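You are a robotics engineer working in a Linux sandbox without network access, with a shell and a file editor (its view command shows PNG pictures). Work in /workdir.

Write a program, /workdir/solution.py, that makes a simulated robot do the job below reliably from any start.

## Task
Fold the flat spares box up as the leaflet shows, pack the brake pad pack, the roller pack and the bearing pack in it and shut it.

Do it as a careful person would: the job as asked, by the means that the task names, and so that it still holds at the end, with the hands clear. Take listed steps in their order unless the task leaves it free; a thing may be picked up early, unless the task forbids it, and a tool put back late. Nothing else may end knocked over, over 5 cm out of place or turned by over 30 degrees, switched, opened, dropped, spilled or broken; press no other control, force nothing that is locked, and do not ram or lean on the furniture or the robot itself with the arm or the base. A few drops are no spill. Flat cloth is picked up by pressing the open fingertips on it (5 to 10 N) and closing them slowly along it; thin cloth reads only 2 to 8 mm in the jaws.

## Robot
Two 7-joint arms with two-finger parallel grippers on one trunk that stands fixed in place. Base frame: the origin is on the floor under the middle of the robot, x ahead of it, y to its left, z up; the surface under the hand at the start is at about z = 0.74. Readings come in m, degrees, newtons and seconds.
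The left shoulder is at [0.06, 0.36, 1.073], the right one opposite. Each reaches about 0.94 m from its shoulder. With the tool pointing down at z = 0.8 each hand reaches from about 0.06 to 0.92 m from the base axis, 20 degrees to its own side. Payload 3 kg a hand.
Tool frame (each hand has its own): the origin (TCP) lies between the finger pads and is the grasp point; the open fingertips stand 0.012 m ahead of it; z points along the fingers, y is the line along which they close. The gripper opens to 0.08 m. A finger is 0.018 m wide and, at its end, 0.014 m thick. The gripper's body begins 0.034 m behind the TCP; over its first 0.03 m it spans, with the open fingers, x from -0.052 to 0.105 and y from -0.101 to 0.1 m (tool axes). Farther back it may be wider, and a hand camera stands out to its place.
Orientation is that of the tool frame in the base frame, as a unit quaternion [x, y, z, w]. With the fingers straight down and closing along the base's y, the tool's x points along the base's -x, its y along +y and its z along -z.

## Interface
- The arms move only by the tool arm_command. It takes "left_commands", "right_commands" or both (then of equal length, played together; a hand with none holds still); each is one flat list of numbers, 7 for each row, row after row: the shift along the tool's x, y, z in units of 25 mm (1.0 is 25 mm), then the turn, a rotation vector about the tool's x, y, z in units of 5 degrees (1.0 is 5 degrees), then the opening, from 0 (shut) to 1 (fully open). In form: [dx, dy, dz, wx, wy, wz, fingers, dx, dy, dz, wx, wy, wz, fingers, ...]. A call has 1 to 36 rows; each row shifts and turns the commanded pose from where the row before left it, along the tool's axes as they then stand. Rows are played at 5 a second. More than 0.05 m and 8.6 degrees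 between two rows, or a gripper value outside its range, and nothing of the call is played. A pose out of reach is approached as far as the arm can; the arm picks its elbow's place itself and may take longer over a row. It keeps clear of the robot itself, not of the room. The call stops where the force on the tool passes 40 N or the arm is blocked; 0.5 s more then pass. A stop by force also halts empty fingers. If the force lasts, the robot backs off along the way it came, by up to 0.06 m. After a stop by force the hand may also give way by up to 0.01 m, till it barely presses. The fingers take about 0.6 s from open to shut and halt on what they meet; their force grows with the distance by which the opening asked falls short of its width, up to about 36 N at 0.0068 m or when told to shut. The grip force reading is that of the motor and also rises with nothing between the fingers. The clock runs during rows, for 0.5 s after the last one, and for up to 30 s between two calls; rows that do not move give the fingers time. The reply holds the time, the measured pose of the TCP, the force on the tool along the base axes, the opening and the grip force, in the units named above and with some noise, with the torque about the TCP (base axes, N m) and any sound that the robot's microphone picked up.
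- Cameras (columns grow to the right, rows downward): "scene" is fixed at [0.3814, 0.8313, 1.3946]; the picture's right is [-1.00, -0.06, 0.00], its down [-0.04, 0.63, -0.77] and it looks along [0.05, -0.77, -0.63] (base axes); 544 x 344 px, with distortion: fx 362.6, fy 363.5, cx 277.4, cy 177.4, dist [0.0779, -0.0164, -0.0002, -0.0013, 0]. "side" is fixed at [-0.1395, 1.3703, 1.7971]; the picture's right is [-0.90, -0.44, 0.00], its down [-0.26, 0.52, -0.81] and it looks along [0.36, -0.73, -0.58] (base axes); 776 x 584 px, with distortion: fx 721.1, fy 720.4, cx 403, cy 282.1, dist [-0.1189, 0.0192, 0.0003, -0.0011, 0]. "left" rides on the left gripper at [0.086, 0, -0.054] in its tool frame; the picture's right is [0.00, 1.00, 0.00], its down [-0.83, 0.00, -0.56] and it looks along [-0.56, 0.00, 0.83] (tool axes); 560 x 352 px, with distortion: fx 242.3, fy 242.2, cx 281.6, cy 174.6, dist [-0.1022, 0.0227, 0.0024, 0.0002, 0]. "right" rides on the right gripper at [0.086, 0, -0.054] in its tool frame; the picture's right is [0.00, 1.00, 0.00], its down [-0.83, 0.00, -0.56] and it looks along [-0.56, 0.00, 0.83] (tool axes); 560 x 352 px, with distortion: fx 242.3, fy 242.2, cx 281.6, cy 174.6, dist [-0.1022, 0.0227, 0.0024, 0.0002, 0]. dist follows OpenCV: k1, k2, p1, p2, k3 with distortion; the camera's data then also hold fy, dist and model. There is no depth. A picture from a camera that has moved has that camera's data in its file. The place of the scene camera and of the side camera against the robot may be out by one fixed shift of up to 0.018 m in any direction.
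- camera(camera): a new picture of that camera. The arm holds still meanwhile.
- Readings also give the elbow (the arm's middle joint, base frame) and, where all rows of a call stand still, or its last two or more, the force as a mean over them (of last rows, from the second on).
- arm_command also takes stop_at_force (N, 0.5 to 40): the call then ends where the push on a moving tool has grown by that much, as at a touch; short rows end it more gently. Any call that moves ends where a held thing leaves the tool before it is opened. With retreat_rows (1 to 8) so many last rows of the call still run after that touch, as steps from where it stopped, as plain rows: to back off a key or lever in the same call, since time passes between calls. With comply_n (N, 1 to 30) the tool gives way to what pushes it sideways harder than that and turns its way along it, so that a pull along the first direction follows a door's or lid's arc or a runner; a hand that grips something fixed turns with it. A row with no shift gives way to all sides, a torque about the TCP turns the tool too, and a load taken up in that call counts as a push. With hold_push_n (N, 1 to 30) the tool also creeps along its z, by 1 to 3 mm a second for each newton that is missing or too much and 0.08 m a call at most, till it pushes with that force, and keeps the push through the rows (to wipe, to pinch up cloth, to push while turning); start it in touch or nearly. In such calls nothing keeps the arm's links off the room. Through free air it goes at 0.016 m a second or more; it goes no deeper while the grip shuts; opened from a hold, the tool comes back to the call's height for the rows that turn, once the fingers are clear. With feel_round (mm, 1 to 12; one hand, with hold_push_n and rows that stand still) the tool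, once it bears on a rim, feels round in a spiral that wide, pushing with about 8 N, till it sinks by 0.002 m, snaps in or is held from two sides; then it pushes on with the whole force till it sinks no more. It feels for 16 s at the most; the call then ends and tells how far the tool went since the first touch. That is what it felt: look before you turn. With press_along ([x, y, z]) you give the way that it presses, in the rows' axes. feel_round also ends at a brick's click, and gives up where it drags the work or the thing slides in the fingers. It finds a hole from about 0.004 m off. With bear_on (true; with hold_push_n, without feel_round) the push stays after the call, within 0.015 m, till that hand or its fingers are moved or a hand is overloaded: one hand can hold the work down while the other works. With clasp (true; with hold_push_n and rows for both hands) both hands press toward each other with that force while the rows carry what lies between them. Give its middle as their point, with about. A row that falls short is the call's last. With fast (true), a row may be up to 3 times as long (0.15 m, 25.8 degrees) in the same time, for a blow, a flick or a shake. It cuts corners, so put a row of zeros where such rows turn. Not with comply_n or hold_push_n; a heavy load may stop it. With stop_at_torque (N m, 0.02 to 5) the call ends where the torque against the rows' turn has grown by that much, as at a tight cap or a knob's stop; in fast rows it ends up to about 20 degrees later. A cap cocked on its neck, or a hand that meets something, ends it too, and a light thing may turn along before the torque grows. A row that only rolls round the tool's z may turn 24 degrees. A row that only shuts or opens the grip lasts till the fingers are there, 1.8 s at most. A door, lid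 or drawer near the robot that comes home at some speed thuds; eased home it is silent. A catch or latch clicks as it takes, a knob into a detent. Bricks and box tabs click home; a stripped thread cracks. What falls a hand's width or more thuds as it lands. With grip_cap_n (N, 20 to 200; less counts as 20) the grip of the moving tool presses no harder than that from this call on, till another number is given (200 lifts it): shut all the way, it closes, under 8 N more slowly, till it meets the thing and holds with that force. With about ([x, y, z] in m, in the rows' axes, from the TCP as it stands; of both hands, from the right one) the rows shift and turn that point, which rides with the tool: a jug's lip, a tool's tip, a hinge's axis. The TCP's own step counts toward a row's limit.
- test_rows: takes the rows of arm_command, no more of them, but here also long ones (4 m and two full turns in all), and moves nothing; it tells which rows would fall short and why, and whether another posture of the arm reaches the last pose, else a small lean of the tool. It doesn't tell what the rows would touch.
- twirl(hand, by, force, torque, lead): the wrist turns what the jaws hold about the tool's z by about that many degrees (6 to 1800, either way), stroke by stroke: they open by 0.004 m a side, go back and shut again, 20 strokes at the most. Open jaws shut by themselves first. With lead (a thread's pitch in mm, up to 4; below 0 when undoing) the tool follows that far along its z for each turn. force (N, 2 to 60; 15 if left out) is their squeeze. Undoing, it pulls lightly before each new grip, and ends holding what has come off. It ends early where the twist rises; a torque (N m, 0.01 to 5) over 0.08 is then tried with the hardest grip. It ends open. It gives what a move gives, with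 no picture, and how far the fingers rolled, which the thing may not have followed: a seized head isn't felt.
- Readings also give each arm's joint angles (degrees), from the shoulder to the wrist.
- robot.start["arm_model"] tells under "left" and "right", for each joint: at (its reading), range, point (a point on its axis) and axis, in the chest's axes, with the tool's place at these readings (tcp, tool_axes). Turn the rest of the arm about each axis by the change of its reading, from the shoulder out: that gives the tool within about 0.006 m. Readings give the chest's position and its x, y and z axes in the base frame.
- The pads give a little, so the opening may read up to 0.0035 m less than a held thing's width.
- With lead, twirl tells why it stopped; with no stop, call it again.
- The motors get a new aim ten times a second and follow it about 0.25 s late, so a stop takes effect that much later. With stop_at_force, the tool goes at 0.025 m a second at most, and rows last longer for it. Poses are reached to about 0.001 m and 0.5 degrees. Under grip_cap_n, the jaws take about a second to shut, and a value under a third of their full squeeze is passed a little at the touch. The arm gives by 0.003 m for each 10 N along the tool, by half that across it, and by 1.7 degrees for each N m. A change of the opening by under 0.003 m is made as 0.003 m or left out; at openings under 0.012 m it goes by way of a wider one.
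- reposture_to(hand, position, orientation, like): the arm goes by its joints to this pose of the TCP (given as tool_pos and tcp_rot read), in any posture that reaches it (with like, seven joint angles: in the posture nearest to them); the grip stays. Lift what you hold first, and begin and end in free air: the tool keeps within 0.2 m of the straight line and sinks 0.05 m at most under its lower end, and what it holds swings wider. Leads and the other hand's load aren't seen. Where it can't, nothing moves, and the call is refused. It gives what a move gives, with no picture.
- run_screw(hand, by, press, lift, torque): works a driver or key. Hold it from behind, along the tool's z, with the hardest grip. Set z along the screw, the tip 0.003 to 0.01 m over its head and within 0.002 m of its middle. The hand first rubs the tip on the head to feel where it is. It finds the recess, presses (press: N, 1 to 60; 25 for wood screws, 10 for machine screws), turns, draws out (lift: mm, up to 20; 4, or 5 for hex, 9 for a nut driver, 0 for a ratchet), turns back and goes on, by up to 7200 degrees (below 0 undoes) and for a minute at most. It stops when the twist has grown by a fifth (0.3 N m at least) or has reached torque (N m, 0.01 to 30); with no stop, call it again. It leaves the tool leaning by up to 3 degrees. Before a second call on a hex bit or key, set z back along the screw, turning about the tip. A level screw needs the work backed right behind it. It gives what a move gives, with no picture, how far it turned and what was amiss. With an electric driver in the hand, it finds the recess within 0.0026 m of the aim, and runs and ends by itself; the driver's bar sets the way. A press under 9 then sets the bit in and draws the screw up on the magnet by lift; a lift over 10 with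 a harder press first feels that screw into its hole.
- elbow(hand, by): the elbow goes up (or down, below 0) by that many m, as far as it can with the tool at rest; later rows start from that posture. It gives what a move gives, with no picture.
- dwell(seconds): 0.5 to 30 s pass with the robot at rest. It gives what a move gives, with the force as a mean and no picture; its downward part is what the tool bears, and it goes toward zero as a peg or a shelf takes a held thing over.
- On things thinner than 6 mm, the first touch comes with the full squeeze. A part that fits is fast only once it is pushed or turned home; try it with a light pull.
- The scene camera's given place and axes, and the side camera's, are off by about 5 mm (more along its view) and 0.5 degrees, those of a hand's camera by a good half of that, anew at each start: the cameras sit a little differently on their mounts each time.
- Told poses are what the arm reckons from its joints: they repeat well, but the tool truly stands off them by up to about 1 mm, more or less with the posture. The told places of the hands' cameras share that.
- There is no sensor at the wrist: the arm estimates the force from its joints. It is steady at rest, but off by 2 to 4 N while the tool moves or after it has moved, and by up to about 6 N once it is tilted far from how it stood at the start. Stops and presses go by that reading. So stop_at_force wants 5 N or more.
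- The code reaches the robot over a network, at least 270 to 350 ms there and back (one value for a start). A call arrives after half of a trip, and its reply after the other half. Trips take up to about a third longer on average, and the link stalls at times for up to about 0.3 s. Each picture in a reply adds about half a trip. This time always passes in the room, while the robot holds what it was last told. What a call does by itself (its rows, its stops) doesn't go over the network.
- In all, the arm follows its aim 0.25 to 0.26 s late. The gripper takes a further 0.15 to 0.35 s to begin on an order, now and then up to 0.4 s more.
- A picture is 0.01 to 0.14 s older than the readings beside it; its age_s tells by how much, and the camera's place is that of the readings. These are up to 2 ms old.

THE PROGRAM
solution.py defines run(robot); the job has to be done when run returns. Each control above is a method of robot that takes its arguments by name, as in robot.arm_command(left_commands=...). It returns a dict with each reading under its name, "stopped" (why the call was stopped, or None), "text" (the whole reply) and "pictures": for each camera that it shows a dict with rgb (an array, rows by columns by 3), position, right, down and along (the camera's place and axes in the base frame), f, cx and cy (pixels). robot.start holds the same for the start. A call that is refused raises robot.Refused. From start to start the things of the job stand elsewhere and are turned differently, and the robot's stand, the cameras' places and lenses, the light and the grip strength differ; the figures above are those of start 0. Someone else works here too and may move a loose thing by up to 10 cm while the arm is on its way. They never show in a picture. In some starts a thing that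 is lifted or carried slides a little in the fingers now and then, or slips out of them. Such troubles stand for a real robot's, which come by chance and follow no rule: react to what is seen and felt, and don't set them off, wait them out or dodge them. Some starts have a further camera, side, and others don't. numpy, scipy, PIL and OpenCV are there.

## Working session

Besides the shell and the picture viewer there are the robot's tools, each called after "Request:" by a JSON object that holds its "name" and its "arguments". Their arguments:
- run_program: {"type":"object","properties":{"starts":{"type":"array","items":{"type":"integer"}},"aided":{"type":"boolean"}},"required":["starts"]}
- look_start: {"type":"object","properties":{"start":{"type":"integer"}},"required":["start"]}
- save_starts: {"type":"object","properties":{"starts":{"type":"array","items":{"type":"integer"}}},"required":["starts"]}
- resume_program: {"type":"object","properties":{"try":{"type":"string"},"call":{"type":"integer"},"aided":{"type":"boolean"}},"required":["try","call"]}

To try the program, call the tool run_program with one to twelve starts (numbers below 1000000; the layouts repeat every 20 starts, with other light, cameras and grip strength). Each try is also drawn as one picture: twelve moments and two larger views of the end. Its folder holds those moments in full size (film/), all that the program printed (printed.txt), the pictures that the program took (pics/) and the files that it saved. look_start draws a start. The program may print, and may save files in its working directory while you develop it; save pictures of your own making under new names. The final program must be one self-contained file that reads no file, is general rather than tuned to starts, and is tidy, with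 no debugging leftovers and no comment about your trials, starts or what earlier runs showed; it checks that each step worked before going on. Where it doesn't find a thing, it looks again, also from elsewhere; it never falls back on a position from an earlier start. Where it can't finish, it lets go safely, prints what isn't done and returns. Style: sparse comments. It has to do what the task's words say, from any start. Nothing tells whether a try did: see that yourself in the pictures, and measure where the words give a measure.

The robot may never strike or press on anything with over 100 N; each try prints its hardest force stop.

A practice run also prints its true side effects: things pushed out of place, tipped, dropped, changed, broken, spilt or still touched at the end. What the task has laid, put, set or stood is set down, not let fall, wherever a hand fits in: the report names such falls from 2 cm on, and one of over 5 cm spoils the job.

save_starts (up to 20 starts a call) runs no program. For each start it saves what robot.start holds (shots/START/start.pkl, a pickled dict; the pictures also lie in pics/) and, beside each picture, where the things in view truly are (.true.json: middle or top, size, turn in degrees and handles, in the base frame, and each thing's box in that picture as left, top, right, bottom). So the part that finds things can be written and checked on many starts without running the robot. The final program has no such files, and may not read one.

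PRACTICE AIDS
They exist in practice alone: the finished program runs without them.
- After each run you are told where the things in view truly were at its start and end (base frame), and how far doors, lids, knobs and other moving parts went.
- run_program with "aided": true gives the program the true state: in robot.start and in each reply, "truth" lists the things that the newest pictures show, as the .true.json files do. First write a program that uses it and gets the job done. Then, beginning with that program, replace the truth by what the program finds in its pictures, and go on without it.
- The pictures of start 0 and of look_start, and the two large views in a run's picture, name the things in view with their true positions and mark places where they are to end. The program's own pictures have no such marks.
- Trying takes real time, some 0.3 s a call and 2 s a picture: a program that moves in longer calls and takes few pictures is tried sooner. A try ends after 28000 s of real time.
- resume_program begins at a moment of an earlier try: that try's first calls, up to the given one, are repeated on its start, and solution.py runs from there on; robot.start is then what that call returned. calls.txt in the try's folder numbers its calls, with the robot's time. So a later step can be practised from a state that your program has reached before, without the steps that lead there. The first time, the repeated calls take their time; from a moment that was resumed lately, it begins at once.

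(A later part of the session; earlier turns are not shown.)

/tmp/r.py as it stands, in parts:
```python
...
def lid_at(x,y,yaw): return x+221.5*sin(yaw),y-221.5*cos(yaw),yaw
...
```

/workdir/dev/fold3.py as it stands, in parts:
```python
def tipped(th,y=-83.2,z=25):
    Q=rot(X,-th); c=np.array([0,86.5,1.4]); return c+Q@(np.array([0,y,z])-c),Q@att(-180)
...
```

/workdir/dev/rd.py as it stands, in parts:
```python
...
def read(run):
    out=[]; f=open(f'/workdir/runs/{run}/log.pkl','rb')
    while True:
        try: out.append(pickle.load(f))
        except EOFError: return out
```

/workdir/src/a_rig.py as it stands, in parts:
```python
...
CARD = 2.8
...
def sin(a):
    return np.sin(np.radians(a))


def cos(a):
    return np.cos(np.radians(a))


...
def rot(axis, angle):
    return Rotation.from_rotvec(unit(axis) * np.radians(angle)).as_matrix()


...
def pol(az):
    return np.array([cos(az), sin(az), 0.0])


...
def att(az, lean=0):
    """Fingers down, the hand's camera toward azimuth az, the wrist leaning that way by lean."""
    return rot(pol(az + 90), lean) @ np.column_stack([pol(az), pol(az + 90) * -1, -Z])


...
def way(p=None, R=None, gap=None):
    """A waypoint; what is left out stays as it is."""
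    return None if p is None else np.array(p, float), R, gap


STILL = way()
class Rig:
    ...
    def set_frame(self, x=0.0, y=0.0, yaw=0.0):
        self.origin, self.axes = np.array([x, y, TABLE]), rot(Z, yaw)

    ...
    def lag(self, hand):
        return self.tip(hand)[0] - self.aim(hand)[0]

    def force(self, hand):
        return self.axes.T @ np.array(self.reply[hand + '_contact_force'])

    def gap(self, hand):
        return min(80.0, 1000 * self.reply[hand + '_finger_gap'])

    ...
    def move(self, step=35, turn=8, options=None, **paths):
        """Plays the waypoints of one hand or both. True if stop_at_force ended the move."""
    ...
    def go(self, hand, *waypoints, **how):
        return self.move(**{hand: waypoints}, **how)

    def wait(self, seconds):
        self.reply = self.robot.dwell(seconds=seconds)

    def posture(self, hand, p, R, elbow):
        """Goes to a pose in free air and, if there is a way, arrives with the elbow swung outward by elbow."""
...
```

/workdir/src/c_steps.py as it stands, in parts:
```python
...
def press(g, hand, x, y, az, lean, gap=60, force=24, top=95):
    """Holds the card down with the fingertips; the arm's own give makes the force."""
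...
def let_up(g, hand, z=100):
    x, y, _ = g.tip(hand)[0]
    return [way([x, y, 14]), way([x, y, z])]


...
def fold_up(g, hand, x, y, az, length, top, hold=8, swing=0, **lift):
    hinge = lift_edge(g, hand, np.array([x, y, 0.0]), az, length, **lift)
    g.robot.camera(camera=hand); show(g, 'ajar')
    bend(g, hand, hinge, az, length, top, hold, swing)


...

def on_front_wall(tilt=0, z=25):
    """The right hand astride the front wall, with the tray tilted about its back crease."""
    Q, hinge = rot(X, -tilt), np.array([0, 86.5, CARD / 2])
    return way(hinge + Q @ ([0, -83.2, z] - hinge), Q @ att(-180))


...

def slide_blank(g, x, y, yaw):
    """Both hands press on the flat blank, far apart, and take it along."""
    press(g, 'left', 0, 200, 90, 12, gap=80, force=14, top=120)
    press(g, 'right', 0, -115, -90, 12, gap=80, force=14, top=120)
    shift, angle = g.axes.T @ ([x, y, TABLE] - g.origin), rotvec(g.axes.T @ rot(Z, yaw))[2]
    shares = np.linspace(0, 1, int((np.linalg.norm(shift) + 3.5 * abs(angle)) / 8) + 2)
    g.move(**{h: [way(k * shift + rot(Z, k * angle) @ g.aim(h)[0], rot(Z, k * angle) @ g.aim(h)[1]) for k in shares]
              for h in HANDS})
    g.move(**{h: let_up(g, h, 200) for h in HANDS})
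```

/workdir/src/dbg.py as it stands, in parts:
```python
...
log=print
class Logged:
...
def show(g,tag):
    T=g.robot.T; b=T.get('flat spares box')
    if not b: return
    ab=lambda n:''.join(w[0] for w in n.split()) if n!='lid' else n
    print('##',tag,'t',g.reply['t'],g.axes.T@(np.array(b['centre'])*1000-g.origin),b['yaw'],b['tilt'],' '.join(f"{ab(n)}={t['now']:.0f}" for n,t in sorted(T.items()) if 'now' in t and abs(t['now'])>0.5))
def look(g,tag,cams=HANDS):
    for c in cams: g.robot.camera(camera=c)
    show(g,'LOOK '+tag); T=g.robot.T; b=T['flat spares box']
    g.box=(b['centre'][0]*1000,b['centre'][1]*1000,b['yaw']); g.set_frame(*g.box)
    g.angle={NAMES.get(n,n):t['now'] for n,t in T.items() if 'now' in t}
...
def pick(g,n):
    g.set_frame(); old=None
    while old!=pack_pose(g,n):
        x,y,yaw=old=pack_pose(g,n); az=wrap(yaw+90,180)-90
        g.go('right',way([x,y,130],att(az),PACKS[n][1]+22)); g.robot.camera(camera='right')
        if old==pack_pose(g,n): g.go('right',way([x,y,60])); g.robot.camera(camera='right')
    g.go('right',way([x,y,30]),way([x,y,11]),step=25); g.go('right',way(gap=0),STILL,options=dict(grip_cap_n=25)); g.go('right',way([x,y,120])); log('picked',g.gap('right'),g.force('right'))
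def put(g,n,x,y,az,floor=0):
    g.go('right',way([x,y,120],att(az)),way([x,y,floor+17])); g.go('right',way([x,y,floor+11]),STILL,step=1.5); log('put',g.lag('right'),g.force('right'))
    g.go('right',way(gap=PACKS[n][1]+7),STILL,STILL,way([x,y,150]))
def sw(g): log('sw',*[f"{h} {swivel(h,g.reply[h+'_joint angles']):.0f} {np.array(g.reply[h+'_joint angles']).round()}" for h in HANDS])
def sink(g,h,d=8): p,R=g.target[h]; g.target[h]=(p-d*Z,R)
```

View /workdir/start0/pics/000_side.png

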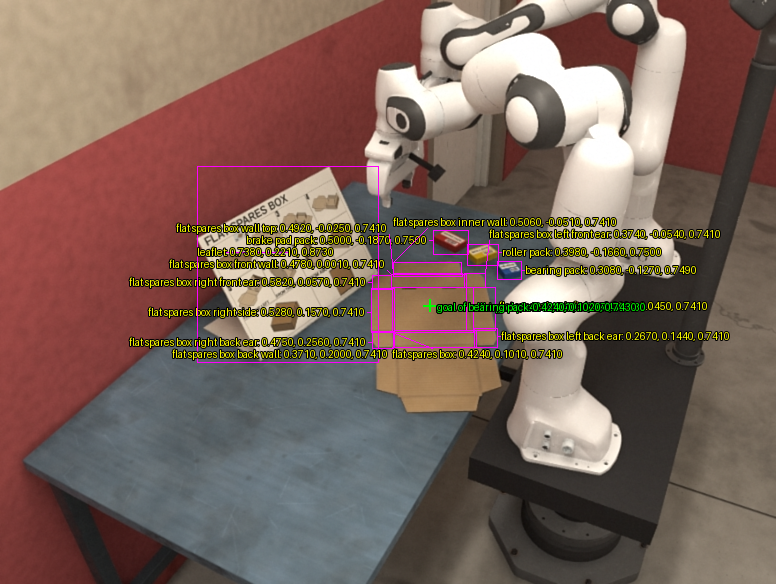

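View /workdir/runs/061_start2/film/11_500s.png

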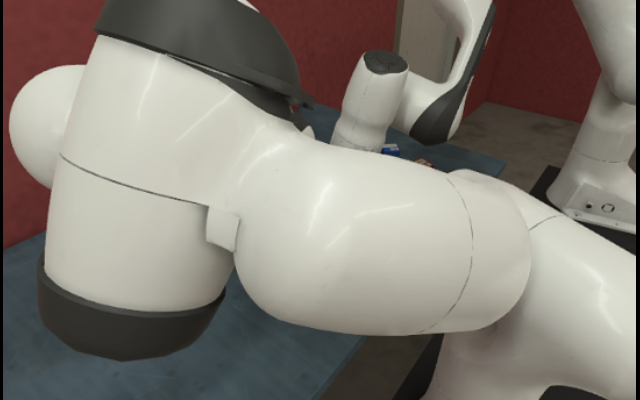

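```bash
cd /workdir && cat dev/model.py dev/plan.py dev/clr.py dev/vis0.py /tmp/top.py /tmp/tr.py dev/rd.py dev/mont.py; tail -5 runs/061_start2/calls.txt
```

```text
"""Offline kinematic + collision model (mm). Only for planning; built from my own measurements."""
import numpy as np, pickle, cv2, mujoco
from scipy.spatial.transform import Rotation as Rot
from scipy.spatial import ConvexHull
X,Y,Z=np.eye(3)
def unit(v):
    v=np.asarray(v,float); return v/np.linalg.norm(v)
def rot(axis,deg): return Rot.from_rotvec(unit(axis)*np.radians(deg)).as_matrix()
def T_(R=np.eye(3),p=(0,0,0)):
    T=np.eye(4); T[:3,:3]=R; T[:3,3]=p; return T
def dh(a,d,al,th):
    ca,sa,c,s=np.cos(al),np.sin(al),np.cos(th),np.sin(th)
    return np.array([[c,-s,0,a],[s*ca,c*ca,-sa,-d*sa],[s*sa,c*sa,ca,d*ca],[0,0,0,1]])
H=np.pi/2
DH=[(0,0,0),(0,0,-H),(0,316,H),(82.5,0,H),(-82.5,384,-H),(0,0,H),(88,0,H)]
LO=np.array([-164,-99,-164,6,-164,-33,-209.]); HI=np.array([164,99,164,174,164,179,119.])
def panda(q): return np.radians([q[0],q[1],q[2],-q[3],q[4],180-q[5],q[6]+45])
HAND=T_(rot(Z,135),[0,0,207]); MIR=np.diag([1.,-1,1,1])
SH={'left':np.array([60,360,1073.]),'right':np.array([60,-360,1073.])}
def frames(h,q):
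    T=T_(p=SH['right']); F=[]
    for (a,d,al),th in zip(DH,panda(q)): T=T@dh(a,d,al,th); F.append(T)
    F.append(T@HAND)
    return [MIR@f@MIR for f in F] if h=='left' else F
def swivel(h,F):
    """0: elbow up, positive: outward"""
    w=unit(F[4][:3,3]-SH[h]); e=F[3][:3,3]-SH[h]; u=unit(Z-w*w[2]); o=np.cross(u,w)*(1 if h=='left' else -1)
    return np.degrees(np.arctan2(e@o,e@u))
def ik(h,p,R,q0,sw=None,it=60):
    q=np.array(q0,float); s=-1 if h=='left' else 1; sg=s*np.array([1,1,1,-1,1,-1,1])
    for k in range(it):
        F=frames(h,q); T=F[-1]
        e=np.r_[(p-T[:3,3])/300,Rot.from_matrix(R@T[:3,:3].T).as_rotvec()]
        J=np.array([np.r_[np.cross(f[:3,2],T[:3,3]-f[:3,3])/300,f[:3,2]]*g for f,g in zip(F[:7],sg)]).T
        if sw is not None:
            s0=swivel(h,F); js=[(swivel(h,frames(h,q+0.01*np.eye(7)[i]))-s0)/0.01 if i<4 else 0 for i in range(7)]
            J=np.vstack([J,np.array(js)*0.3]); e=np.r_[e,0.3*np.radians((sw-s0+180)%360-180)]
        if np.abs(e).max()<2e-4: break
        dq=np.degrees(J.T@np.linalg.solve(J@J.T+1e-4*np.eye(len(e)),e)); dq*=min(1,15/np.abs(dq).max())
        q=np.clip(q+dq,LO,HI)
    return q,np.abs(e).max()<2e-3
def cyl(a,b,r,n=12):
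    a,b=np.array(a,float),np.array(b,float); d=unit(b-a); u=unit(np.cross(d,[0.3,0.5,0.8])); v=np.cross(d,u)
    t=np.arange(n)*2*np.pi/n; c=(np.cos(t)[:,None]*u+np.sin(t)[:,None]*v)*r
    return np.vstack([a+c,b+c])
def boxp(x,y,z): return np.array([[a,b,c] for a in x for b in y for c in z],float)
def cat(*a): return np.vstack(a)
# (name, frame index, points)
def arm_shapes(h):
    S=[('sh',1,cyl([0,0,-100],[0,0,100],62)),('upper',2,cyl([0,0,-280],[0,0,-40],60)),
       ('elb',3,cyl([0,0,-100],[0,0,100],58)),('elb2',2,cat(cyl([0,0,-110],[0,0,-60],58),cyl([82,0,0],[82,100,0],55))),
       ('fore0',3,cat(cyl([0,0,0],[0,0,100],55),cyl([-82,80,0],[-82,125,0],57))),('fore',4,cat(cyl([0,0,-265],[0,0,-200],57),cyl([0,25,-150],[0,25,-140],45))),
       ('plate',4,cat(cyl([0,30,-170],[0,30,-160],42),cyl([0,60,0],[0,112,0],46))),('w5',4,cyl([0,25,0],[0,125,0],52)),
       ('w6',5,cat(cyl([0,0,-35],[0,0,50],48),cyl([88,-30,0],[88,40,0],44))),('w6b',5,cyl([88,-52,0],[88,80,0],45)),
       ('l7',6,cyl([0,0,52],[0,0,92],44)),('l7b',6,cyl([0,0,90],[0,0,107],32)),
       ('grip',6,boxp([30,92],[-22,22],[62,92])@rot(Z,45).T),
       ('body',7,cat(boxp([-20,20],[-97,97],[-35]),boxp([-27,27],[-102,102],[-47]),boxp([-31,31],[-60,60],[-95]),boxp([-20,20],[-97,97],[-112]))),
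       ('cable',7,boxp([-6,6],[-95,95],[-128,-110])),
       ('block',7,boxp([-52,-30],[-18,18],[-45,-90])),
       ('cam',7,boxp([-14,14],[-20,20],[-28,0])@np.array([[.827,0,.562],[0,1,0],[-.562,0,.827]])+[86,0,-54]),
       ('stalk',7,cyl([30,0,-97],[90,0,-72],6,6))]
    F=cat(boxp([-9,9],[0,13.5],[12]),boxp([-10.5,10.5],[0,26],[-22,-40]))
    if h=='left': S=[(n,i,P*[1,-1,1]) for n,i,P in S]
    return S+[('f1',8,F),('f2',9,F*[1,-1,1])]
# box: name, parent, hinge point, axis, outline (flat frame)
def mir(P): return [(-x,y) for x,y in P]
def sym(P): return P+mir(P)[::-1]
EAR=[(94.5,83.5),(143.3,83.5),(143.3,122),(132.5,142.5),(94.5,142.5)]
WING=[(87.5,146),(96,147.5),(106,153),(115,163),(133,196),(133,279),(87.5,296.5)]
PAN=[('base',None,None,None,sym([(91.5,-86.5),(91.5,86.5)])),
 ('rs','base',(91.5,0),-Y,[(91.5,-83.5),(145,-83.5),(145,83.5),(91.5,83.5)]),
 ('ls','base',(-91.5,0),Y,mir([(91.5,-83.5),(145,-83.5),(145,83.5),(91.5,83.5)])),
 ('rbe','rs',(0,83.5),X,EAR),('lbe','ls',(0,83.5),X,mir(EAR)),
 ('rfe','rs',(0,-83.5),-X,[(x,-y) for x,y in EAR]),('lfe','ls',(0,-83.5),-X,[(-x,-y) for x,y in EAR]),
 ('fw','base',(0,-86.5),-X,sym([(92.5,-86.5),(92.5,-139.8)])),
 ('wt','fw',(0,-139.8),-X,sym([(88,-139.8),(88,-146.5)])),
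 ('iw','wt',(0,-146.5),-X,sym([(88,-146.5),(86,-198.5)])),
 ('bw','base',(0,86.5),X,sym([(92.5,86.5),(92.5,139.5)])),
 ('lid','bw',(0,139.5),X,sym([(88,139.5),(88,303.5)])),
 ('rlw','lid',(87.5,0),-Y,WING),('llw','lid',(-87.5,0),Y,mir(WING)),
 ('lf','lid',(0,303.5),X,sym([(82.5,303.5),(71,348.5)]))]
TH=2.8
def panel_T(ang,TB=np.eye(4)):
    T={}
    for n,par,hp,ax,_ in PAN:
        if par is None: T[n]=TB; continue
        R=rot(ax,ang.get(n,0)); c=np.array([*hp,TH/2]); T[n]=T[par]@T_(R,c-R@c)
    return T
def panel_pts(o): return np.array([[x,y,z] for x,y in o for z in(0,TH)],float)
def leaflet_pts():
    return cat(boxp([-210,210],[-96],[0]),boxp([-210,210],[38,44],[265]),boxp([-100,100],[96],[0]))
from scipy.optimize import nnls
def cdist(A,B):
    c=A.mean(0); A=A-c; B=B-c; w=1e5
    M=np.zeros((5,len(A)+len(B))); M[:3,:len(A)]=A.T; M[:3,len(A):]=-B.T; M[3,:len(A)]=w; M[4,len(A):]=w
    x,_=nnls(M,[0,0,0,w,w],maxiter=500); return float(np.linalg.norm(M[:3]@x))
class World:
    def __init__(s):
        s.shapes=[(h[0]+'.'+n,h,i,P) for h in('left','right') for n,i,P in arm_shapes(h)]
        s.shapes+=[('B.'+p[0],'box',p[0],panel_pts(p[4])) for p in PAN]
        s.shapes+=[('E.leaflet','leaf',0,leaflet_pts()),('E.table','table',0,boxp([260,1100],[-450,900],[700,740]))]
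        s.hull=[ConvexHull(x[3]) for x in s.shapes]
        xml='<mujoco><asset>'+''.join(f'<mesh name="m{i}" vertex="{" ".join("%.5f"%v for v in (x[3]/1000).ravel())}"/>' for i,x in enumerate(s.shapes))+'</asset><worldbody>'
        xml+=''.join(f'<body mocap="true"><geom type="mesh" mesh="m{i}"/></body>' for i in range(len(s.shapes)))+'</worldbody></mujoco>'
        s.m=mujoco.MjModel.from_xml_string(xml); s.d=mujoco.MjData(s.m); s.names=[x[0] for x in s.shapes]
    def set(s,q,gap,ang,TB,TL):
        F={}
        for h in q:
            f=frames(h,q[h]); F[h]=f+[f[7]@T_(p=[0,gap[h]/2,0]),f[7]@T_(p=[0,-gap[h]/2,0])]
        F['box']=panel_T(ang,TB); F['leaf']=[TL]; F['table']=[np.eye(4)]
        s.T=[F[x[1]][x[2]] for x in s.shapes]
        s.d.mocap_pos[:]=[T[:3,3]/1000 for T in s.T]; s.d.mocap_quat[:]=np.roll(Rot.from_matrix([T[:3,:3] for T in s.T]).as_quat(),1,axis=1)
        mujoco.mj_kinematics(s.m,s.d)
    def dists(s,A,B,lim=60):
        out=[]; gp=s.d.geom_xpos; rb=s.m.geom_rbound
        for i,a in enumerate(s.names):
            if a[0] not in A: continue
            for j,b in enumerate(s.names):
                if b[0] not in B or np.linalg.norm(gp[i]-gp[j])-rb[i]-rb[j]>lim/1000: continue
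                d=cdist(s.world(i),s.world(j))
                if d<lim-1e-3: out.append((round(d,1),a,b))
        return sorted(out)
    def world(s,i): return s.shapes[i][3]@s.T[i][:3,:3].T+s.T[i][:3,3]
    def render(s,eye,at,f=900,size=(640,480),skip=()):
        W,Hh=size; al=unit(np.array(at,float)-eye); r=unit(np.cross(al,Z if abs(al[2])<0.99 else X)); dn=np.cross(al,r)
        img=np.full((Hh,W,3),225,np.uint8); zb=np.zeros((Hh,W)); U,V=np.meshgrid((np.arange(W)-W/2)/f,(np.arange(Hh)-Hh/2)/f); C=np.array([r,dn,al]); idb=np.full((Hh,W),-1)
        for i,n in enumerate(s.names):
            if n in skip or n[2:] in skip: continue
            P=(s.world(i)-eye)@C.T
            if P[:,2].min()<20: continue
            uv=P[:,:2]/P[:,2:]*f+[W/2,Hh/2]; col=np.array({'l':(150,200,255),'r':(255,170,170),'B':(215,165,100),'E':(170,190,170)}[n[0]])
            for t,eq in zip(s.hull[i].simplices,s.hull[i].equations):
                nn=C@s.T[i][:3,:3]@eq[:3]; dd=nn@P[t[0]]
                if dd>=0: continue
                x0,y0=np.maximum(np.floor(uv[t].min(0)).astype(int),0); x1,y1=np.minimum(np.ceil(uv[t].max(0)).astype(int)+1,[W,Hh])
                if x1<=x0 or y1<=y0: continue
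                m=np.zeros((y1-y0,x1-x0),np.uint8); cv2.fillConvexPoly(m,np.round((uv[t]-[x0,y0])*16).astype(np.int32),1,8,4)
                iz=np.minimum((nn[0]*U[y0:y1,x0:x1]+nn[1]*V[y0:y1,x0:x1]+nn[2])/dd,1/P[t,2].min()); k=(m>0)&(iz>zb[y0:y1,x0:x1])
                zb[y0:y1,x0:x1][k]=iz[k]; img[y0:y1,x0:x1][k]=col*(0.62+0.38*nn@unit([-0.4,-0.7,-0.6])); idb[y0:y1,x0:x1][k]=i
        e=(idb!=np.roll(idb,1,0))|(idb!=np.roll(idb,1,1)); img[e]=40
        return img
import sys; sys.path.insert(0,'/workdir/dev')
from model import *
from PIL import Image
W=World()
def att(cam,lx=0,ly=0):
    x=rot(Z,cam)@X; R=np.column_stack([x,np.cross(-Z,x),-Z]); a=np.hypot(lx,ly)
    return rot([-ly,lx,0],a)@R if a else R
def solve(h,TB,tip,R,sw):
    Rw=TB[:3,:3]@R; p=TB[:3,:3]@np.array(tip,float)+TB[:3,3]-12*Rw[:,2]; best=None
    for q7 in(-45,-140,50):
        q,ok=ik(h,p,Rw,[60,40,-30,120,40,55,q7],sw)
        m=min((q-LO).min(),(HI-q).min())
        if ok and(best is None or m>best[1]+1): best=(q,m)
        if best and best[1]>15: break
    return best
def check(TB,L,R,ang={},TL=T_(rot(Z,-90),[715,250,740]),show=None,tag='',nb=3):
    """L,R: (tip,att,gap,swivel)"""
    q={}; gap={}
    for h,a in(('left',L),('right',R)):
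        b=solve(h,TB,a[0],a[1],a[3])
        if b is None: print(tag,h,'no IK'); return
        q[h]=b[0]; gap[h]=a[2]
    W.set(q,gap,ang,TB,TL)
    print(tag,'qL',np.round(q['left']).astype(int),'qR',np.round(q['right']).astype(int)); print('    arms',W.dists('l','r',80)[:2],'env',[d for d in W.dists('lr','E',40) if '.f' not in d[1] or 'leaf' in d[2]][:2],'box',[d for d in W.dists('lr','B',15) if d[1][2:] not in('f1','f2')][:nb])
    if show is not None: show.append(views(TB))
def views(TB):
    c=TB[:3,3]+[0,0,80]
    return np.hstack([W.render(c+e,c,f=900,size=(520,440),skip=('sh','upper','E.table','E.leaflet')) for e in([1000,0,350],[100,1000,350],[-10,0,1200])])
def save(show): Image.fromarray(np.vstack(show)).save('/tmp/a.png')
import sys; sys.path.insert(0,'/workdir/dev')
from plan import *
from rd import read
L=read(sys.argv[1]); lim=float(sys.argv[2]) if len(sys.argv)>2 else 25
for i,(n,kw,o) in enumerate(L):
    if 'left_joint angles' not in o: continue
    q={h:o[h+'_joint angles'] for h in('left','right')}
    W.set(q,{h:o[h+'_finger_gap']*1000 for h in q},{},T_(p=[0,0,-500]),T_(p=[2000,0,0]))
    d=W.dists('l','r',lim)
    if d: print(i,o['t'],d[:3],[round(swivel(h,frames(h,q[h]))) for h in q])
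import numpy as np, json, cv2
from PIL import Image
def load(path):
    c=json.load(open(path.replace('.png','.json'))); c={k:(np.array(v) if isinstance(v,list) else v) for k,v in c.items()}
    c['rgb']=np.array(Image.open(path).convert('RGB')); return c
def project(c,P):
    d=np.asarray(P)-c['position']; z=d@c['along']; x=d@c['right']/z; y=d@c['down']/z
    k1,k2,p1,p2,k3=c.get('dist',np.zeros(5)); r2=x*x+y*y; s=1+k1*r2+k2*r2**2+k3*r2**3
    return np.stack([c['f']*(x*s+2*p1*x*y+p2*(r2+2*x*x))+c['cx'],c.get('fy',c['f'])*(y*s+p1*(r2+2*y*y)+2*p2*x*y)+c['cy']],-1)
import sys; sys.path.insert(0,'/workdir/dev')
from vis0 import *
def ortho(c,x0,x1,y0,y1,s,z=0.74):
    xs=np.arange(x1,x0,-s); ys=np.arange(y1,y0,-s)
    P=np.stack([*np.meshgrid(xs,ys,indexing='ij'),np.full((len(xs),len(ys)),z)],-1)
    uv=project(c,P).astype(np.float32); im=cv2.remap(c['rgb'],uv[...,0],uv[...,1],cv2.INTER_LINEAR)
    for x in np.arange(0.1,x1,0.1):
        i=int(round((x1-x)/s)); im[i,::4]=(255,255,0)
    for y in np.arange(-0.4,y1,0.2):
        j=int(round((y1-y)/s))
        if j<im.shape[1]: im[::4,j]=(255,255,0)
    return im
if __name__=='__main__':
    ims=[ortho(load(f'shots/{n}/pics/000_side.png'),0.05,0.95,-0.6,0.9,0.004) for n in range(20)]
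    Image.fromarray(np.vstack([np.hstack(ims[i*4:i*4+4]) for i in range(5)])).save('/tmp/a.png')
import sys; sys.path.insert(0,'/workdir/dev')
from rd import read
exec(open('/workdir/src/a_rig.py').read())
np.set_printoptions(precision=1,suppress=True,linewidth=200)
L=read(sys.argv[1]); a,b=int(sys.argv[2]),int(sys.argv[3]); hs=sys.argv[4].split(',')
T={}
for i,(n,kw,o) in enumerate(L):
    T.update({t['name'].replace('flat spares box ',''):t for t in o.get('truth',[])})
    if 'left_joint angles' in o and a<=i<=b:
        bx=T['flat spares box']; O=np.array([*bx['centre'][:2],.74])*1000; A=rot(Z,bx['yaw'])
        s=''
        for h in hs:
            R=Rotation.from_quat(o[h+'_tcp_rot']).as_matrix(); p=A.T@(1000*np.array(o[h+'_tool_pos'])+12*R[:,2]-O)
            s+=f" {h[0]} {p} F {A.T@np.array(o[h+'_contact_force'])} gap {1000*o[h+'_finger_gap']:.1f}"
        print(i,n[:6],o['t'],s,o['stopped'] or '')
import pickle,sys,numpy as np
def read(run):
    out=[]; f=open(f'/workdir/runs/{run}/log.pkl','rb')
    while True:
        try: out.append(pickle.load(f))
        except EOFError: return out
import sys,glob,numpy as np
from PIL import Image
fs=sys.argv[2:]; n=int(sys.argv[1]); ims=[Image.open(f).convert('RGB').resize((560,352)) for f in fs]
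while len(ims)%n: ims.append(Image.new('RGB',(560,352)))
Image.fromarray(np.vstack([np.hstack([np.array(i) for i in ims[k:k+n]]) for k in range(0,len(ims),n)])).save('/tmp/a.png')
220 494.1 s dwell
221 496.8 s arm_command
222 497.1 s camera
223 497.5 s camera
224 499.5 s arm_command
```

```bash
cd /workdir && python3 - <<'E'
s=open('src/c_steps.py').read()
a=s.index('def on_front_wall'); b=s.index('def slide_blank')
new='''def tipped(p, tilt):
    """Where a point of the tray is when the tray is tipped up about its back crease."""
    hinge = np.array([0, 86.5, CARD / 2])
    return hinge + rot(X, -tilt) @ (p - hinge)


def on_front_wall(hand, tilt=0, z=25, lift=0, gap=None):
    return way(tipped([0, -83.2, z], tilt) + lift * Z, rot(X, -tilt) @ att(0 if hand == 'left' else -180), gap)


def take_tray(g, hand, tilt=0):
    g.go(hand, on_front_wall(hand, tilt, 100, gap=40), on_front_wall(hand, tilt), way(gap=0), STILL, STILL)
    log('tray grip', g.gap(hand), g.lag(hand))


def tip_tray(g, hand, start, end):
    g.go(hand, *[on_front_wall(hand, a, lift=1) for a in np.linspace(start, end, int(abs(end - start) / 4) + 2)])


def slide_tray(g, hand, tilt, x, y, yaw):
    g.set_frame(x, y, yaw)
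    g.go(hand, on_front_wall(hand, tilt, lift=1), on_front_wall(hand, tilt), step=12, turn=3)


def leave_tray(g, hand, tilt=0):
    g.go(hand, way(gap=36), STILL, STILL, on_front_wall(hand, tilt, 100))


'''
open('src/c_steps.py','w').write(s[:a]+new+s[b:])
s=open('src/dbg.py').read()
s=s.replace("""g.box=(b['centre'][0]*1000,b['centre'][1]*1000,b['yaw']); g.set_frame(*g.box)""","""w=T['back wall']; a=np.array(w['axis']); yaw=np.degrees(np.arctan2(a[1],a[0])); c=np.array(w['pivot'])*1000-86.5*pol(yaw+90)
    g.box=(c[0],c[1],yaw); g.set_frame(*g.box); g.tilt=b['tilt']; log('  box',np.array(g.box),'hinge z %.1f'%(c[2]-740))""")
open('src/dbg.py','w').write(s)
E
python3 - <<'E'
import sys; sys.path.insert(0,'/workdir/dev')
from rd import read
L=read('061_start2')
for n,kw,o in L[::-1]:
    if o.get('truth'):
        for t in o['truth']:
            if t['name'] in('flat spares box','flat spares box back wall','flat spares box lid'): print(t)
        break
E
cat > /tmp/r2.py <<'E'
def back(g):
    g.move(right=[way([-40,-260,200],att(-120))]); g.posture('left',[0,-83.2,140],att(0),45); sw(g)
    take_tray(g,'left'); tip_tray(g,'left',0,88); g.robot.camera(camera='side'); show(g,'88'); log(g.lag('left'),g.force('left')); sw(g); g.wait(3); tip_tray(g,'left',88,40)
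    slide_tray(g,'left',40,*lid_at(450,185,25)); sw(g); leave_tray(g,'left',40)
def wings(g,top=150):
    g.posture('left',[60,260,200],att(10),60); g.posture('right',[-150,220,200],att(-170),30); sw(g); look(g,'laid')
    press(g,'left',50,245,10,20); look(g,'held'); fold_up(g,'right',-87.5,235,180,45.5,top,swing=15); look(g,'near wing'); sw(g)
    g.go('left',*let_up(g,'left',40),way([150,255,95],att(0),0))
    press(g,'right',-35,240,-170,15); look(g,'held'); fold_up(g,'left',87.5,255,0,45.5,top); look(g,'far wing'); sw(g)
    g.go('right',*let_up(g,'right',130)); look(g,'wings',('left','right','side'))
def run(robot):
    g=Rig(Logged(robot)); sink(g,'left',6.4); look(g,'start'); g.go('left',*let_up(g,'left',150)); back(g); wings(g)
E
cat src/a_rig.py src/c_steps.py src/dbg.py /tmp/r.py /tmp/r2.py > solution.py
```

```text
{'name': 'flat spares box', 'centre': [0.546, -0.013, 0.742], 'size': [0.183, 0.173, 0.003], 'yaw': 25.0, 'tilt': 0, 'foot_top_z': [0.74, 0.743]}
{'name': 'flat spares box lid', 'centre': [0.452, 0.187, 0.741], 'moves': 'turns', 'axis': [0.91, 0.42, 0.0], 'pivot': [0.487, 0.113, 0.741], 'now': 0.0, 'shut_open': [90.0, 0.0]}
{'name': 'flat spares box back wall', 'centre': [0.498, 0.09, 0.742], 'moves': 'turns', 'axis': [0.91, 0.42, 0.0], 'pivot': [0.509, 0.065, 0.742], 'now': -0.0, 'shut_open': [90.0, 0.0]}
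```

```bash
cd /workdir && python3 - <<'E'
s=open('src/dbg.py').read()
s=s.replace("""yaw=np.degrees(np.arctan2(a[1],a[0])); c=np.array(w['pivot'])*1000-86.5*pol(yaw+90)""","""yaw=b['yaw']; c=np.array(w['pivot'])*1000-86.5*pol(yaw+90)
    if not b['tilt']: c=(c+np.array(b['centre'])*1000)/2""")
open('src/dbg.py','w').write(s)
E
cat src/a_rig.py src/c_steps.py src/dbg.py /tmp/r.py /tmp/r2.py > solution.py
```

```text
(no output)
```

Request:
{"name": "resume_program", "arguments": {"try": "060_start2", "call": 162, "aided": true}}

```text
start 2: the program ran to its end; ended at 519 s after 70 calls; force stops 0; side effects: none; picture: runs/062_start2/film.png
truly, at the start (base frame, m): flat spares box middle [0.449, 0.109, 0.741], turned -1.0 degrees; brake pad pack middle [0.438, -0.238, 0.75], turned -107.0 degrees; flat spares box inside top [0.449, 0.111, 0.743], turned -1.0 degrees; roller pack middle [0.619, -0.097, 0.75], turned -84.0 degrees; bearing pack middle [0.553, -0.288, 0.749], turned -136.0 degrees; leaflet middle [0.822, 0.07, 0.873], turned -86.0 degrees; flat spares box right side middle [0.568, 0.108, 0.741], turned to 0.0 degrees (shut 90.0, open 0.0); flat spares box right back ear middle [0.569, 0.221, 0.741], turned to 0.0 degrees (shut 90.0, open 0.0); flat spares box right front ear middle [0.566, -0.004, 0.741], turned to -0.0 degrees (shut 90.0, open 0.0); flat spares box right lid wing middle [0.559, 0.333, 0.741], turned to 0.0 degrees (shut 90.0, open 0.0); flat spares box inner wall middle [0.448, -0.063, 0.741], turned to -0.0 degrees (shut 90.0, open 0.0); flat spares box back wall middle [0.451, 0.223, 0.741], turned to -0.0 degrees (shut 90.0, open 0.0); flat spares box wall top middle [0.448, -0.034, 0.741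], turned to -0.0 degrees (shut 90.0, open 0.0); flat spares box front wall middle [0.448, -0.004, 0.741], turned to -0.0 degrees (shut 90.0, open 0.0); flat spares box lid middle [0.452, 0.331, 0.741], turned to 0.0 degrees (shut 90.0, open 0.0); flat spares box left front ear middle [0.33, -0.002, 0.741], turned to -0.0 degrees (shut 90.0, open 0.0)
truly, at the end (base frame, m): flat spares box middle [0.538, 0.003, 0.789], turned 25.0 degrees; brake pad pack middle [0.438, -0.238, 0.75], turned -107.0 degrees; flat spares box inside top [0.537, 0.005, 0.789], turned 25.0 degrees; roller pack middle [0.66, -0.24, 0.75], turned -170.0 degrees; bearing pack middle [0.553, -0.288, 0.749], turned -136.0 degrees; flat spares box right lid wing middle [0.527, 0.23, 0.762], turned to 90.1 degrees (shut 90.0, open 0.0); flat spares box left lid wing middle [0.369, 0.156, 0.762], turned to 88.3 degrees (shut 90.0, open 0.0); flat spares box lid middle [0.45, 0.19, 0.742], turned to -0.5 degrees (shut 90.0, open 0.0); flat spares box lid flap middle [0.405, 0.283, 0.742], turned to 0.3 degrees (shut 90.0, open 0.0); flat spares box right back ear middle [0.558, 0.107, 0.765], turned to 87.9 degrees (shut 90.0, open 0.0); flat spares box left back ear middle [0.446, 0.052, 0.766], turned to 91.6 degrees (shut 90.0, open 0.0); flat spares box back wall middle [0.496, 0.092, 0.742], turned to 33.6 degrees (shut 90.0, open 0.0); flat spares box right side middle [0.615, 0.056, 0.811], turned to 88.9 degrees (shut 90.0, open 0.0); flat spares box left side middle [0.449, -0.023, 0.811], turned to 88.9 degrees (shut 90.0, open 0.0); flat spares box wall top middle [0.556, -0.034, 0.88], turned to 79.8 degrees (shut 90.0, open 0.0); flat spares box inner wall middle [0.56, -0.043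, 0.856], turned to 99.3 degrees (shut 90.0, open 0.0)
truly, parts that move: flat spares box right side turns from 90 (shut) to 0 (open) degrees: 0 at the start, 0 to 89 on the way, 88.9 at the end; flat spares box right back ear turns from 90 (shut) to 0 (open) degrees: 0 at the start, 0 to 89.3 on the way, 87.9 at the end; flat spares box right front ear turns from 90 (shut) to 0 (open) degrees: -0 at the start, -0 to -0 on the way, -0 at the end; flat spares box right lid wing turns from 90 (shut) to 0 (open) degrees: 0 at the start, 0 to 151.7 on the way, 90.1 at the end; flat spares box inner wall turns from 90 (shut) to 0 (open) degrees: -0 at the start, -0 to 99.3 on the way, 99.3 at the end; flat spares box back wall turns from 90 (shut) to 0 (open) degrees: -0 at the start, -1 to 86.1 on the way, 33.6 at the end; flat spares box wall top turns from 90 (shut) to 0 (open) degrees: -0 at the start, -0 to 83.2 on the way, 79.8 at the end; flat spares box front wall turns from 90 (shut) to 0 (open) degrees: -0 at the start, -0 to 90.4 on the way, 89.5 at the end
w=96 lbe=93 lfe=90 ls=89 lid=1 rbe=89 rs=89 wt=83
  box [455.   61.7  12. ] hinge z 2.0
sw left 43 [-24.  46.  71. 121. -55.  56. -90.] right 51 [-76.  50.  99. 143. -57.  64. -10.]
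tray grip 9.4 [-0.2  0.5 -0.2]
## 88 t 389.6 [ 0.1 87.2 88. ] 12.0 86 bw=86 fw=90 iw=98 lbe=92 lfe=90 ls=89 rbe=89 rs=89 wt=82
[-1.3  0.7  0.1] [-0.9 -2.   1.7]
sw left 68 [ -70.   80.   51.  136. -129.  -32.  -77.] right 51 [-76.  50.  99. 143. -57.  64. -10.]
sw left 24 [-10.  41.  37. 120. -77.  -7. -62.] right 51 [-76.  50.  99. 143. -57.  64. -10.]
sw left 59 [-80.  57.  99. 141. -62.  70. -86.] right 27 [ -9.  28.  74. 125. -35.  52.  51.]
## LOOK laid t 409.0 [ 0.6 19.3 50. ] 25.0 34 bw=35 fw=90 iw=99 lbe=92 lfe=90 ls=89 rbe=88 rs=89 wt=80
  box [541.6 -12.4  25. ] hinge z 1.0
press left [-0.5 -0.1  8.8] [-3.4  7.4 26.3] 2.4
## LOOK held t 417.2 [ 1.  15.4 51. ] 25.0 35 bw=34 fw=90 iw=99 lbe=92 lfe=90 ls=89 rbe=88 rs=89 wt=80
  box [541.6 -12.4  25. ] hinge z 2.0
lift right lev -0.1 z 1.0 edge -1.5 give 4.5 push 10.0
  top r -2.0 [-15.   -3.    3.9]
## ajar t 441.8 [ 2.9 14.5 50. ] 25.0 34 bw=34 fw=90 iw=99 lbe=92 lfe=90 llw=11 ls=89 rbe=88 rs=89 wt=80
bend [-0.6  0.3  2.7] [ 0.6 -0.3  3.7]
## top t 449.3 [ 2.9 14.5 50. ] 25.0 34 bw=34 fw=90 iw=99 lbe=92 lfe=90 llw=148 ls=89 rbe=88 rs=89 wt=80
## LOOK near wing t 460.7 [ 2.9 14.5 50. ] 25.0 34 bw=34 fw=90 iw=99 lbe=92 lfe=90 llw=88 ls=89 rbe=88 rs=89 wt=80
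  box [544.6 -11.4  25. ] hinge z 2.0
sw left 65 [-63.  72.  67. 130. -67.  60. -94.] right 33 [  9.  42.  54. 118. -48.  46.  53.]
press right [-1.1  0.5  9.4] [-4.4 -4.  21.7] -1.1
## LOOK held t 471.9 [-0.3 14.9 50. ] 25.0 34 bw=34 fw=90 iw=99 lbe=92 lfe=90 llw=88 ls=89 rbe=88 rs=89 wt=80
  box [544.6 -11.4  25. ] hinge z 2.0
lift left lev 0.6 z 1.6 edge -0.5 give 4.0 push 9.9
  top r -0.4 [18.   2.9  7.1]
## ajar t 495.5 [ 0.1 15.8 50. ] 25.0 34 bw=34 fw=90 iw=99 lbe=92 lfe=90 llw=88 ls=89 rbe=88 rlw=12 rs=89 wt=80
bend [ 0.1 -0.4  0.8] [ 3.7 -1.2  2.2]
## top t 503.0 [ 0.1 15.8 50. ] 25.0 34 bw=34 fw=90 iw=99 lbe=92 lfe=90 llw=88 ls=89 rbe=88 rlw=151 rs=89 wt=80
## LOOK far wing t 514.4 [ 0.1 15.8 50. ] 25.0 34 bw=34 fw=90 iw=99 lbe=92 lfe=90 llw=88 ls=89 rbe=88 rlw=90 rs=89 wt=80
  box [543.6  -9.4  25. ] hinge z 2.0
sw left 58 [-68.  60.  77. 132. -74.  62. -98.] right 29 [ 22.  53.  37. 105. -71.  32.  70.]
## LOOK wings t 517.1 [ 0.2 13.6 49. ] 25.0 33 bw=34 fw=90 iw=99 lbe=92 lfe=90 llw=88 ls=89 rbe=88 rlw=90 rs=89 wt=80
  box [543.6 -10.4  25. ] hinge z 1.0
```

```bash
cd /workdir && tail -2 runs/062_start2/calls.txt; python3 dev/clr.py 062_start2 30; python3 dev/mont.py 2 $(ls runs/062_start2/pics/*.png | tail -3) $(ls runs/062_start2/pics/*side.png | head -1)
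```

```text
231 517.9 s camera
232 518.4 s camera
5 380.8 [(26.2, 'l.body', 'r.block')] [43, 51]
62 503.0 [(20.8, 'l.block', 'r.block')] [60, 29]
63 511.8 [(19.5, 'l.block', 'r.block')] [60, 29]
```

View /tmp/a.png

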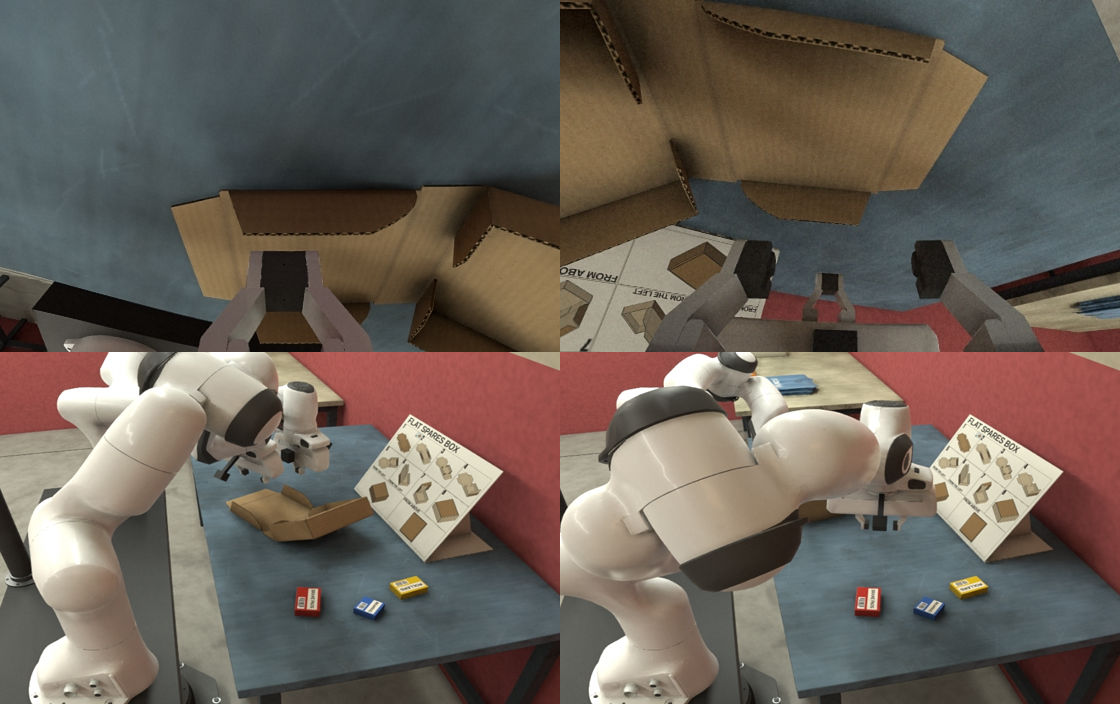

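```bash
cd /workdir && cat >> src/c_steps.py <<'E'


def on_lid(angle, r, lean, back=0):
    """Shut fingers on the outside of the lid, r from its crease; angle is the lid's against the table."""
    wall = min(89, angle - np.interp(angle, [34, 60], [0, 10]))
    crease = np.array([0, 86.5 + 53 * cos(wall), CARD / 2 + 53 * sin(wall)])
    normal = np.array([0, sin(angle), -cos(angle)])
    p = crease + r * np.array([0, cos(angle), sin(angle)]) + normal * (CARD / 2 + 9 * abs(sin(angle + lean)) + back)
    return way(p, att(90, lean), 0)


def swing_lid(start, end):
    return [on_lid(a, np.interp(a, [90, 125, 180], [150, 85, 105]), np.interp(a, [110, 150], [45, 25]))
            for a in np.linspace(start, end, int(abs(end - start) / 4) + 2)]
E
python3 - <<'E'
s=open('/workdir/src/c_steps.py').read()
open('/workdir/src/c_steps.py','w').write(s)
s=open('/tmp/r2.py').read()
open('/tmp/r.py','a').write(s[:s.index('def run')])
E
cat > /tmp/r2.py <<'E'
def flap(g,top=110):
    g.move(left=[way([60,330,130],att(45))],right=[way([0,165,130],att(-90))]); g.posture('left',[0,335,130],att(90),58); sw(g)
    press(g,'right',0,165,-90,5); look(g,'held'); fold_up(g,'left',0,303.5,90,45,top); look(g,'flap'); sw(g)
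    g.go('right',*let_up(g,'right',200)); g.go('left',way([0,400,200])); look(g,'flap')
def down(g):
    take_tray(g,'right',g.tilt); sw(g); tip_tray(g,'right',g.tilt,0); slide_tray(g,'right',0,480,-10,8); leave_tray(g,'right'); look(g,'down',('left','right','side'))
def pack(g):
    for n,(x,y,az) in (('brake pad pack',(27,-24,-90)),('roller pack',(-41,-16,-180)),('bearing pack',(0,48,-90))):
        pick(g,n); g.set_frame(*g.box); put(g,n,x,y,az,3); look(g,n,('right',))
def run(robot):
    g=Rig(Logged(robot)); look(g,'start'); flap(g); down(g); pack(g); look(g,'packed',('left','right','side'))
E
cat src/a_rig.py src/c_steps.py src/dbg.py /tmp/r.py /tmp/r2.py > solution.py
```

```text
(no output)
```

Request:
{"name": "resume_program", "arguments": {"try": "062_start2", "call": 232, "aided": true}}

```text
start 2: the program ran to its end; ended at 653 s after 76 calls; force stops 0; side effects: none; picture: runs/063_start2/film.png
truly, at the start (base frame, m): flat spares box middle [0.449, 0.109, 0.741], turned -1.0 degrees; brake pad pack middle [0.438, -0.238, 0.75], turned -107.0 degrees; flat spares box inside top [0.449, 0.111, 0.743], turned -1.0 degrees; roller pack middle [0.619, -0.097, 0.75], turned -84.0 degrees; bearing pack middle [0.553, -0.288, 0.749], turned -136.0 degrees; leaflet middle [0.822, 0.07, 0.873], turned -86.0 degrees; flat spares box right side middle [0.568, 0.108, 0.741], turned to 0.0 degrees (shut 90.0, open 0.0); flat spares box right back ear middle [0.569, 0.221, 0.741], turned to 0.0 degrees (shut 90.0, open 0.0); flat spares box right front ear middle [0.566, -0.004, 0.741], turned to -0.0 degrees (shut 90.0, open 0.0); flat spares box right lid wing middle [0.559, 0.333, 0.741], turned to 0.0 degrees (shut 90.0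, open 0.0); flat spares box inner wall middle [0.448, -0.063, 0.741], turned to -0.0 degrees (shut 90.0, open 0.0); flat spares box back wall middle [0.451, 0.223, 0.741], turned to -0.0 degrees (shut 90.0, open 0.0); flat spares box wall top middle [0.448, -0.034, 0.741], turned to -0.0 degrees (shut 90.0, open 0.0); flat spares box front wall middle [0.448, -0.004, 0.741], turned to -0.0 degrees (shut 90.0, open 0.0); flat spares box lid middle [0.452, 0.331, 0.741], turned to 0.0 degrees (shut 90.0, open 0.0); flat spares box left front ear middle [0.33, -0.002, 0.741], turned to -0.0 degrees (shut 90.0, open 0.0)
truly, at the end (base frame, m): flat spares box middle [0.481, -0.009, 0.741], turned 8.0 degrees; brake pad pack middle [0.512, -0.03, 0.753], turned -82.0 degrees; flat spares box inside top [0.48, -0.008, 0.743], turned 8.0 degrees; roller pack middle [0.443, -0.031, 0.753], turned -171.0 degrees; bearing pack middle [0.475, 0.038, 0.752], turned -82.0 degrees; flat spares box lid flap middle [0.443, 0.257, 0.877], turned to 62.3 degrees (shut 90.0, open 0.0); flat spares box right back ear middle [0.531, 0.083, 0.769], turned to 87.9 degrees (shut 90.0, open 0.0); flat spares box left back ear middle [0.407, 0.063, 0.769], turned to 91.5 degrees (shut 90.0, open 0.0); flat spares box back wall middle [0.465, 0.099, 0.756], turned to 32.5 degrees (shut 90.0, open 0.0); flat spares box right side middle [0.572, 0.003, 0.768], turned to 88.9 degrees (shut 90.0, open 0.0); flat spares box wall top middle [0.492, -0.092, 0.795], turned to 78.2 degrees (shut 90.0, open 0.0); flat spares box left side middle [0.389, -0.022, 0.768], turned to 88.9 degrees (shut 90.0, open 0.0); flat spares box lid middle [0.452, 0.19, 0.813], turned to -0.9 degrees (shut 90.0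, open 0.0); flat spares box right lid wing middle [0.54, 0.194, 0.832], turned to 90.0 degrees (shut 90.0, open 0.0); flat spares box inner wall middle [0.492, -0.088, 0.77], turned to 100.9 degrees (shut 90.0, open 0.0); flat spares box left lid wing middle [0.367, 0.169, 0.832], turned to 88.2 degrees (shut 90.0, open 0.0)
truly, parts that move: flat spares box right side turns from 90 (shut) to 0 (open) degrees: 0 at the start, 0 to 89 on the way, 88.9 at the end; flat spares box right back ear turns from 90 (shut) to 0 (open) degrees: 0 at the start, 0 to 89.3 on the way, 87.9 at the end; flat spares box right front ear turns from 90 (shut) to 0 (open) degrees: -0 at the start, -0 to 89.6 on the way, 89.6 at the end; flat spares box right lid wing turns from 90 (shut) to 0 (open) degrees: 0 at the start, 0 to 151.7 on the way, 90 at the end; flat spares box inner wall turns from 90 (shut) to 0 (open) degrees: -0 at the start, -0 to 101.1 on the way, 100.9 at the end; flat spares box back wall turns from 90 (shut) to 0 (open) degrees: -0 at the start, -1 to 86.1 on the way, 32.5 at the end; flat spares box wall top turns from 90 (shut) to 0 (open) degrees: -0 at the start, -0 to 83.2 on the way, 78.2 at the end; flat spares box front wall turns from 90 (shut) to 0 (open) degrees: -0 at the start, -0 to 90.4 on the way, 89.6 at the end
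## LOOK start t 518.4 [538.   3.  49.] 25.0 33 bw=34 iw=99 lbe=92 llw=88 ls=89 rbe=88 rlw=90 rs=89 wt=80
  box [543.6 -10.4  25. ] hinge z 1.0
sw left 56 [-97.  57.  95. 159. -72.  61.  -6.] right 45 [ -1.  53.  62. 101. -53.  61. -34.]
press right [ 1.3  0.5 10.2] [-6.7 -4.7 22.3] -0.4
## LOOK held t 532.9 [ 0.6 14.5 50. ] 25.0 34 bw=34 iw=99 lbe=92 llw=88 ls=89 rbe=88 rlw=90 rs=89 wt=80
  box [543.6 -10.4  25. ] hinge z 1.0
lift left lev 0.3 z 1.2 edge -1.0 give 4.9 push 10.3
  top r -1.4 [ 0.5 20.4  9.4]
## ajar t 556.8 [ 2.  12.7 49. ] 25.0 34 bw=34 iw=99 lbe=92 llw=88 ls=89 lf=10 rbe=88 rlw=90 rs=89 wt=80
bend [-0.3  1.4  0.9] [0.4 3.8 0.5]
## top t 562.6 [ 2.  12.7 49. ] 25.0 34 bw=34 iw=99 lbe=92 llw=88 ls=89 lf=107 rbe=88 rlw=90 rs=89 wt=80
## LOOK flap t 574.1 [ 2.  12.7 49. ] 25.0 34 bw=34 iw=99 lbe=92 llw=88 ls=89 lf=62 rbe=88 rlw=90 rs=89 wt=80
  box [545.6 -11.4  25. ] hinge z 1.0
sw left 53 [-91.  53.  86. 158. -78.  55.  -3.] right 47 [  2.  65.  53.  99. -62.  48. -33.]
## LOOK flap t 578.9 [ 0.2 13.6 49. ] 25.0 33 bw=33 iw=99 lbe=92 llw=88 ls=89 lf=62 rbe=88 rlw=90 rs=89 wt=80
  box [545.6 -11.4  25. ] hinge z 1.0
tray grip 9.4 [ 0.9 -0.7 -0.4]
sw left 61 [-118.   64.  114.  163.  -60.   72.  -19.] right 24 [  4.  38.  42. 108. -61.  71.  52.]
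## LOOK down t 594.4 [1.1 0.9 1. ] 8.0 0 bw=32 fw=90 iw=101 lbe=92 lfe=90 llw=88 ls=89 lid=-1 lf=62 rbe=88 rfe=90 rlw=90 rs=89 wt=78
  box [480.5  -9.3   8. ] hinge z 1.0
picked 49.7 [ 1.4  1.2 -3.1]
put [ 1.4  0.1 -0.6] [ 0.8 -1.1 -2.1]
## LOOK brake pad pack t 613.1 [0.5 0.3 1. ] 8.0 0 bw=32 fw=90 iw=101 lbe=92 lfe=90 llw=88 ls=89 lid=-1 lf=62 rbe=88 rfe=90 rlw=90 rs=89 wt=78
  box [480.5  -9.3   8. ] hinge z 1.0
picked 45.5 [ 0.7  1.2 -1.5]
put [ 1.2 -0.1 -0.4] [ 1.3  0.  -0.7]
## LOOK roller pack t 632.0 [0.5 0.3 1. ] 8.0 0 bw=32 fw=90 iw=101 lbe=92 lfe=90 llw=88 ls=89 lid=-1 lf=62 rbe=88 rfe=90 rlw=90 rs=89 wt=78
  box [480.5  -9.3   8. ] hinge z 1.0
picked 47.6 [ 1.5 -1.1 -1.1]
put [ 1.   0.4 -0.1] [ 1.   0.6 -1.3]
## LOOK bearing pack t 650.6 [0.5 0.3 1. ] 8.0 0 bw=32 fw=90 iw=101 lbe=92 lfe=90 llw=88 ls=89 lid=-1 lf=62 rbe=88 rfe=90 rlw=90 rs=89 wt=78
  box [480.5  -9.3   8. ] hinge z 1.0
## LOOK packed t 650.6 [0.5 0.3 1. ] 8.0 0 bw=32 fw=90 iw=101 lbe=92 lfe=90 llw=88 ls=89 lid=-1 lf=62 rbe=88 rfe=90 rlw=90 rs=89 wt=78
  box [480.5  -9.3   8. ] hinge z 1.0
```

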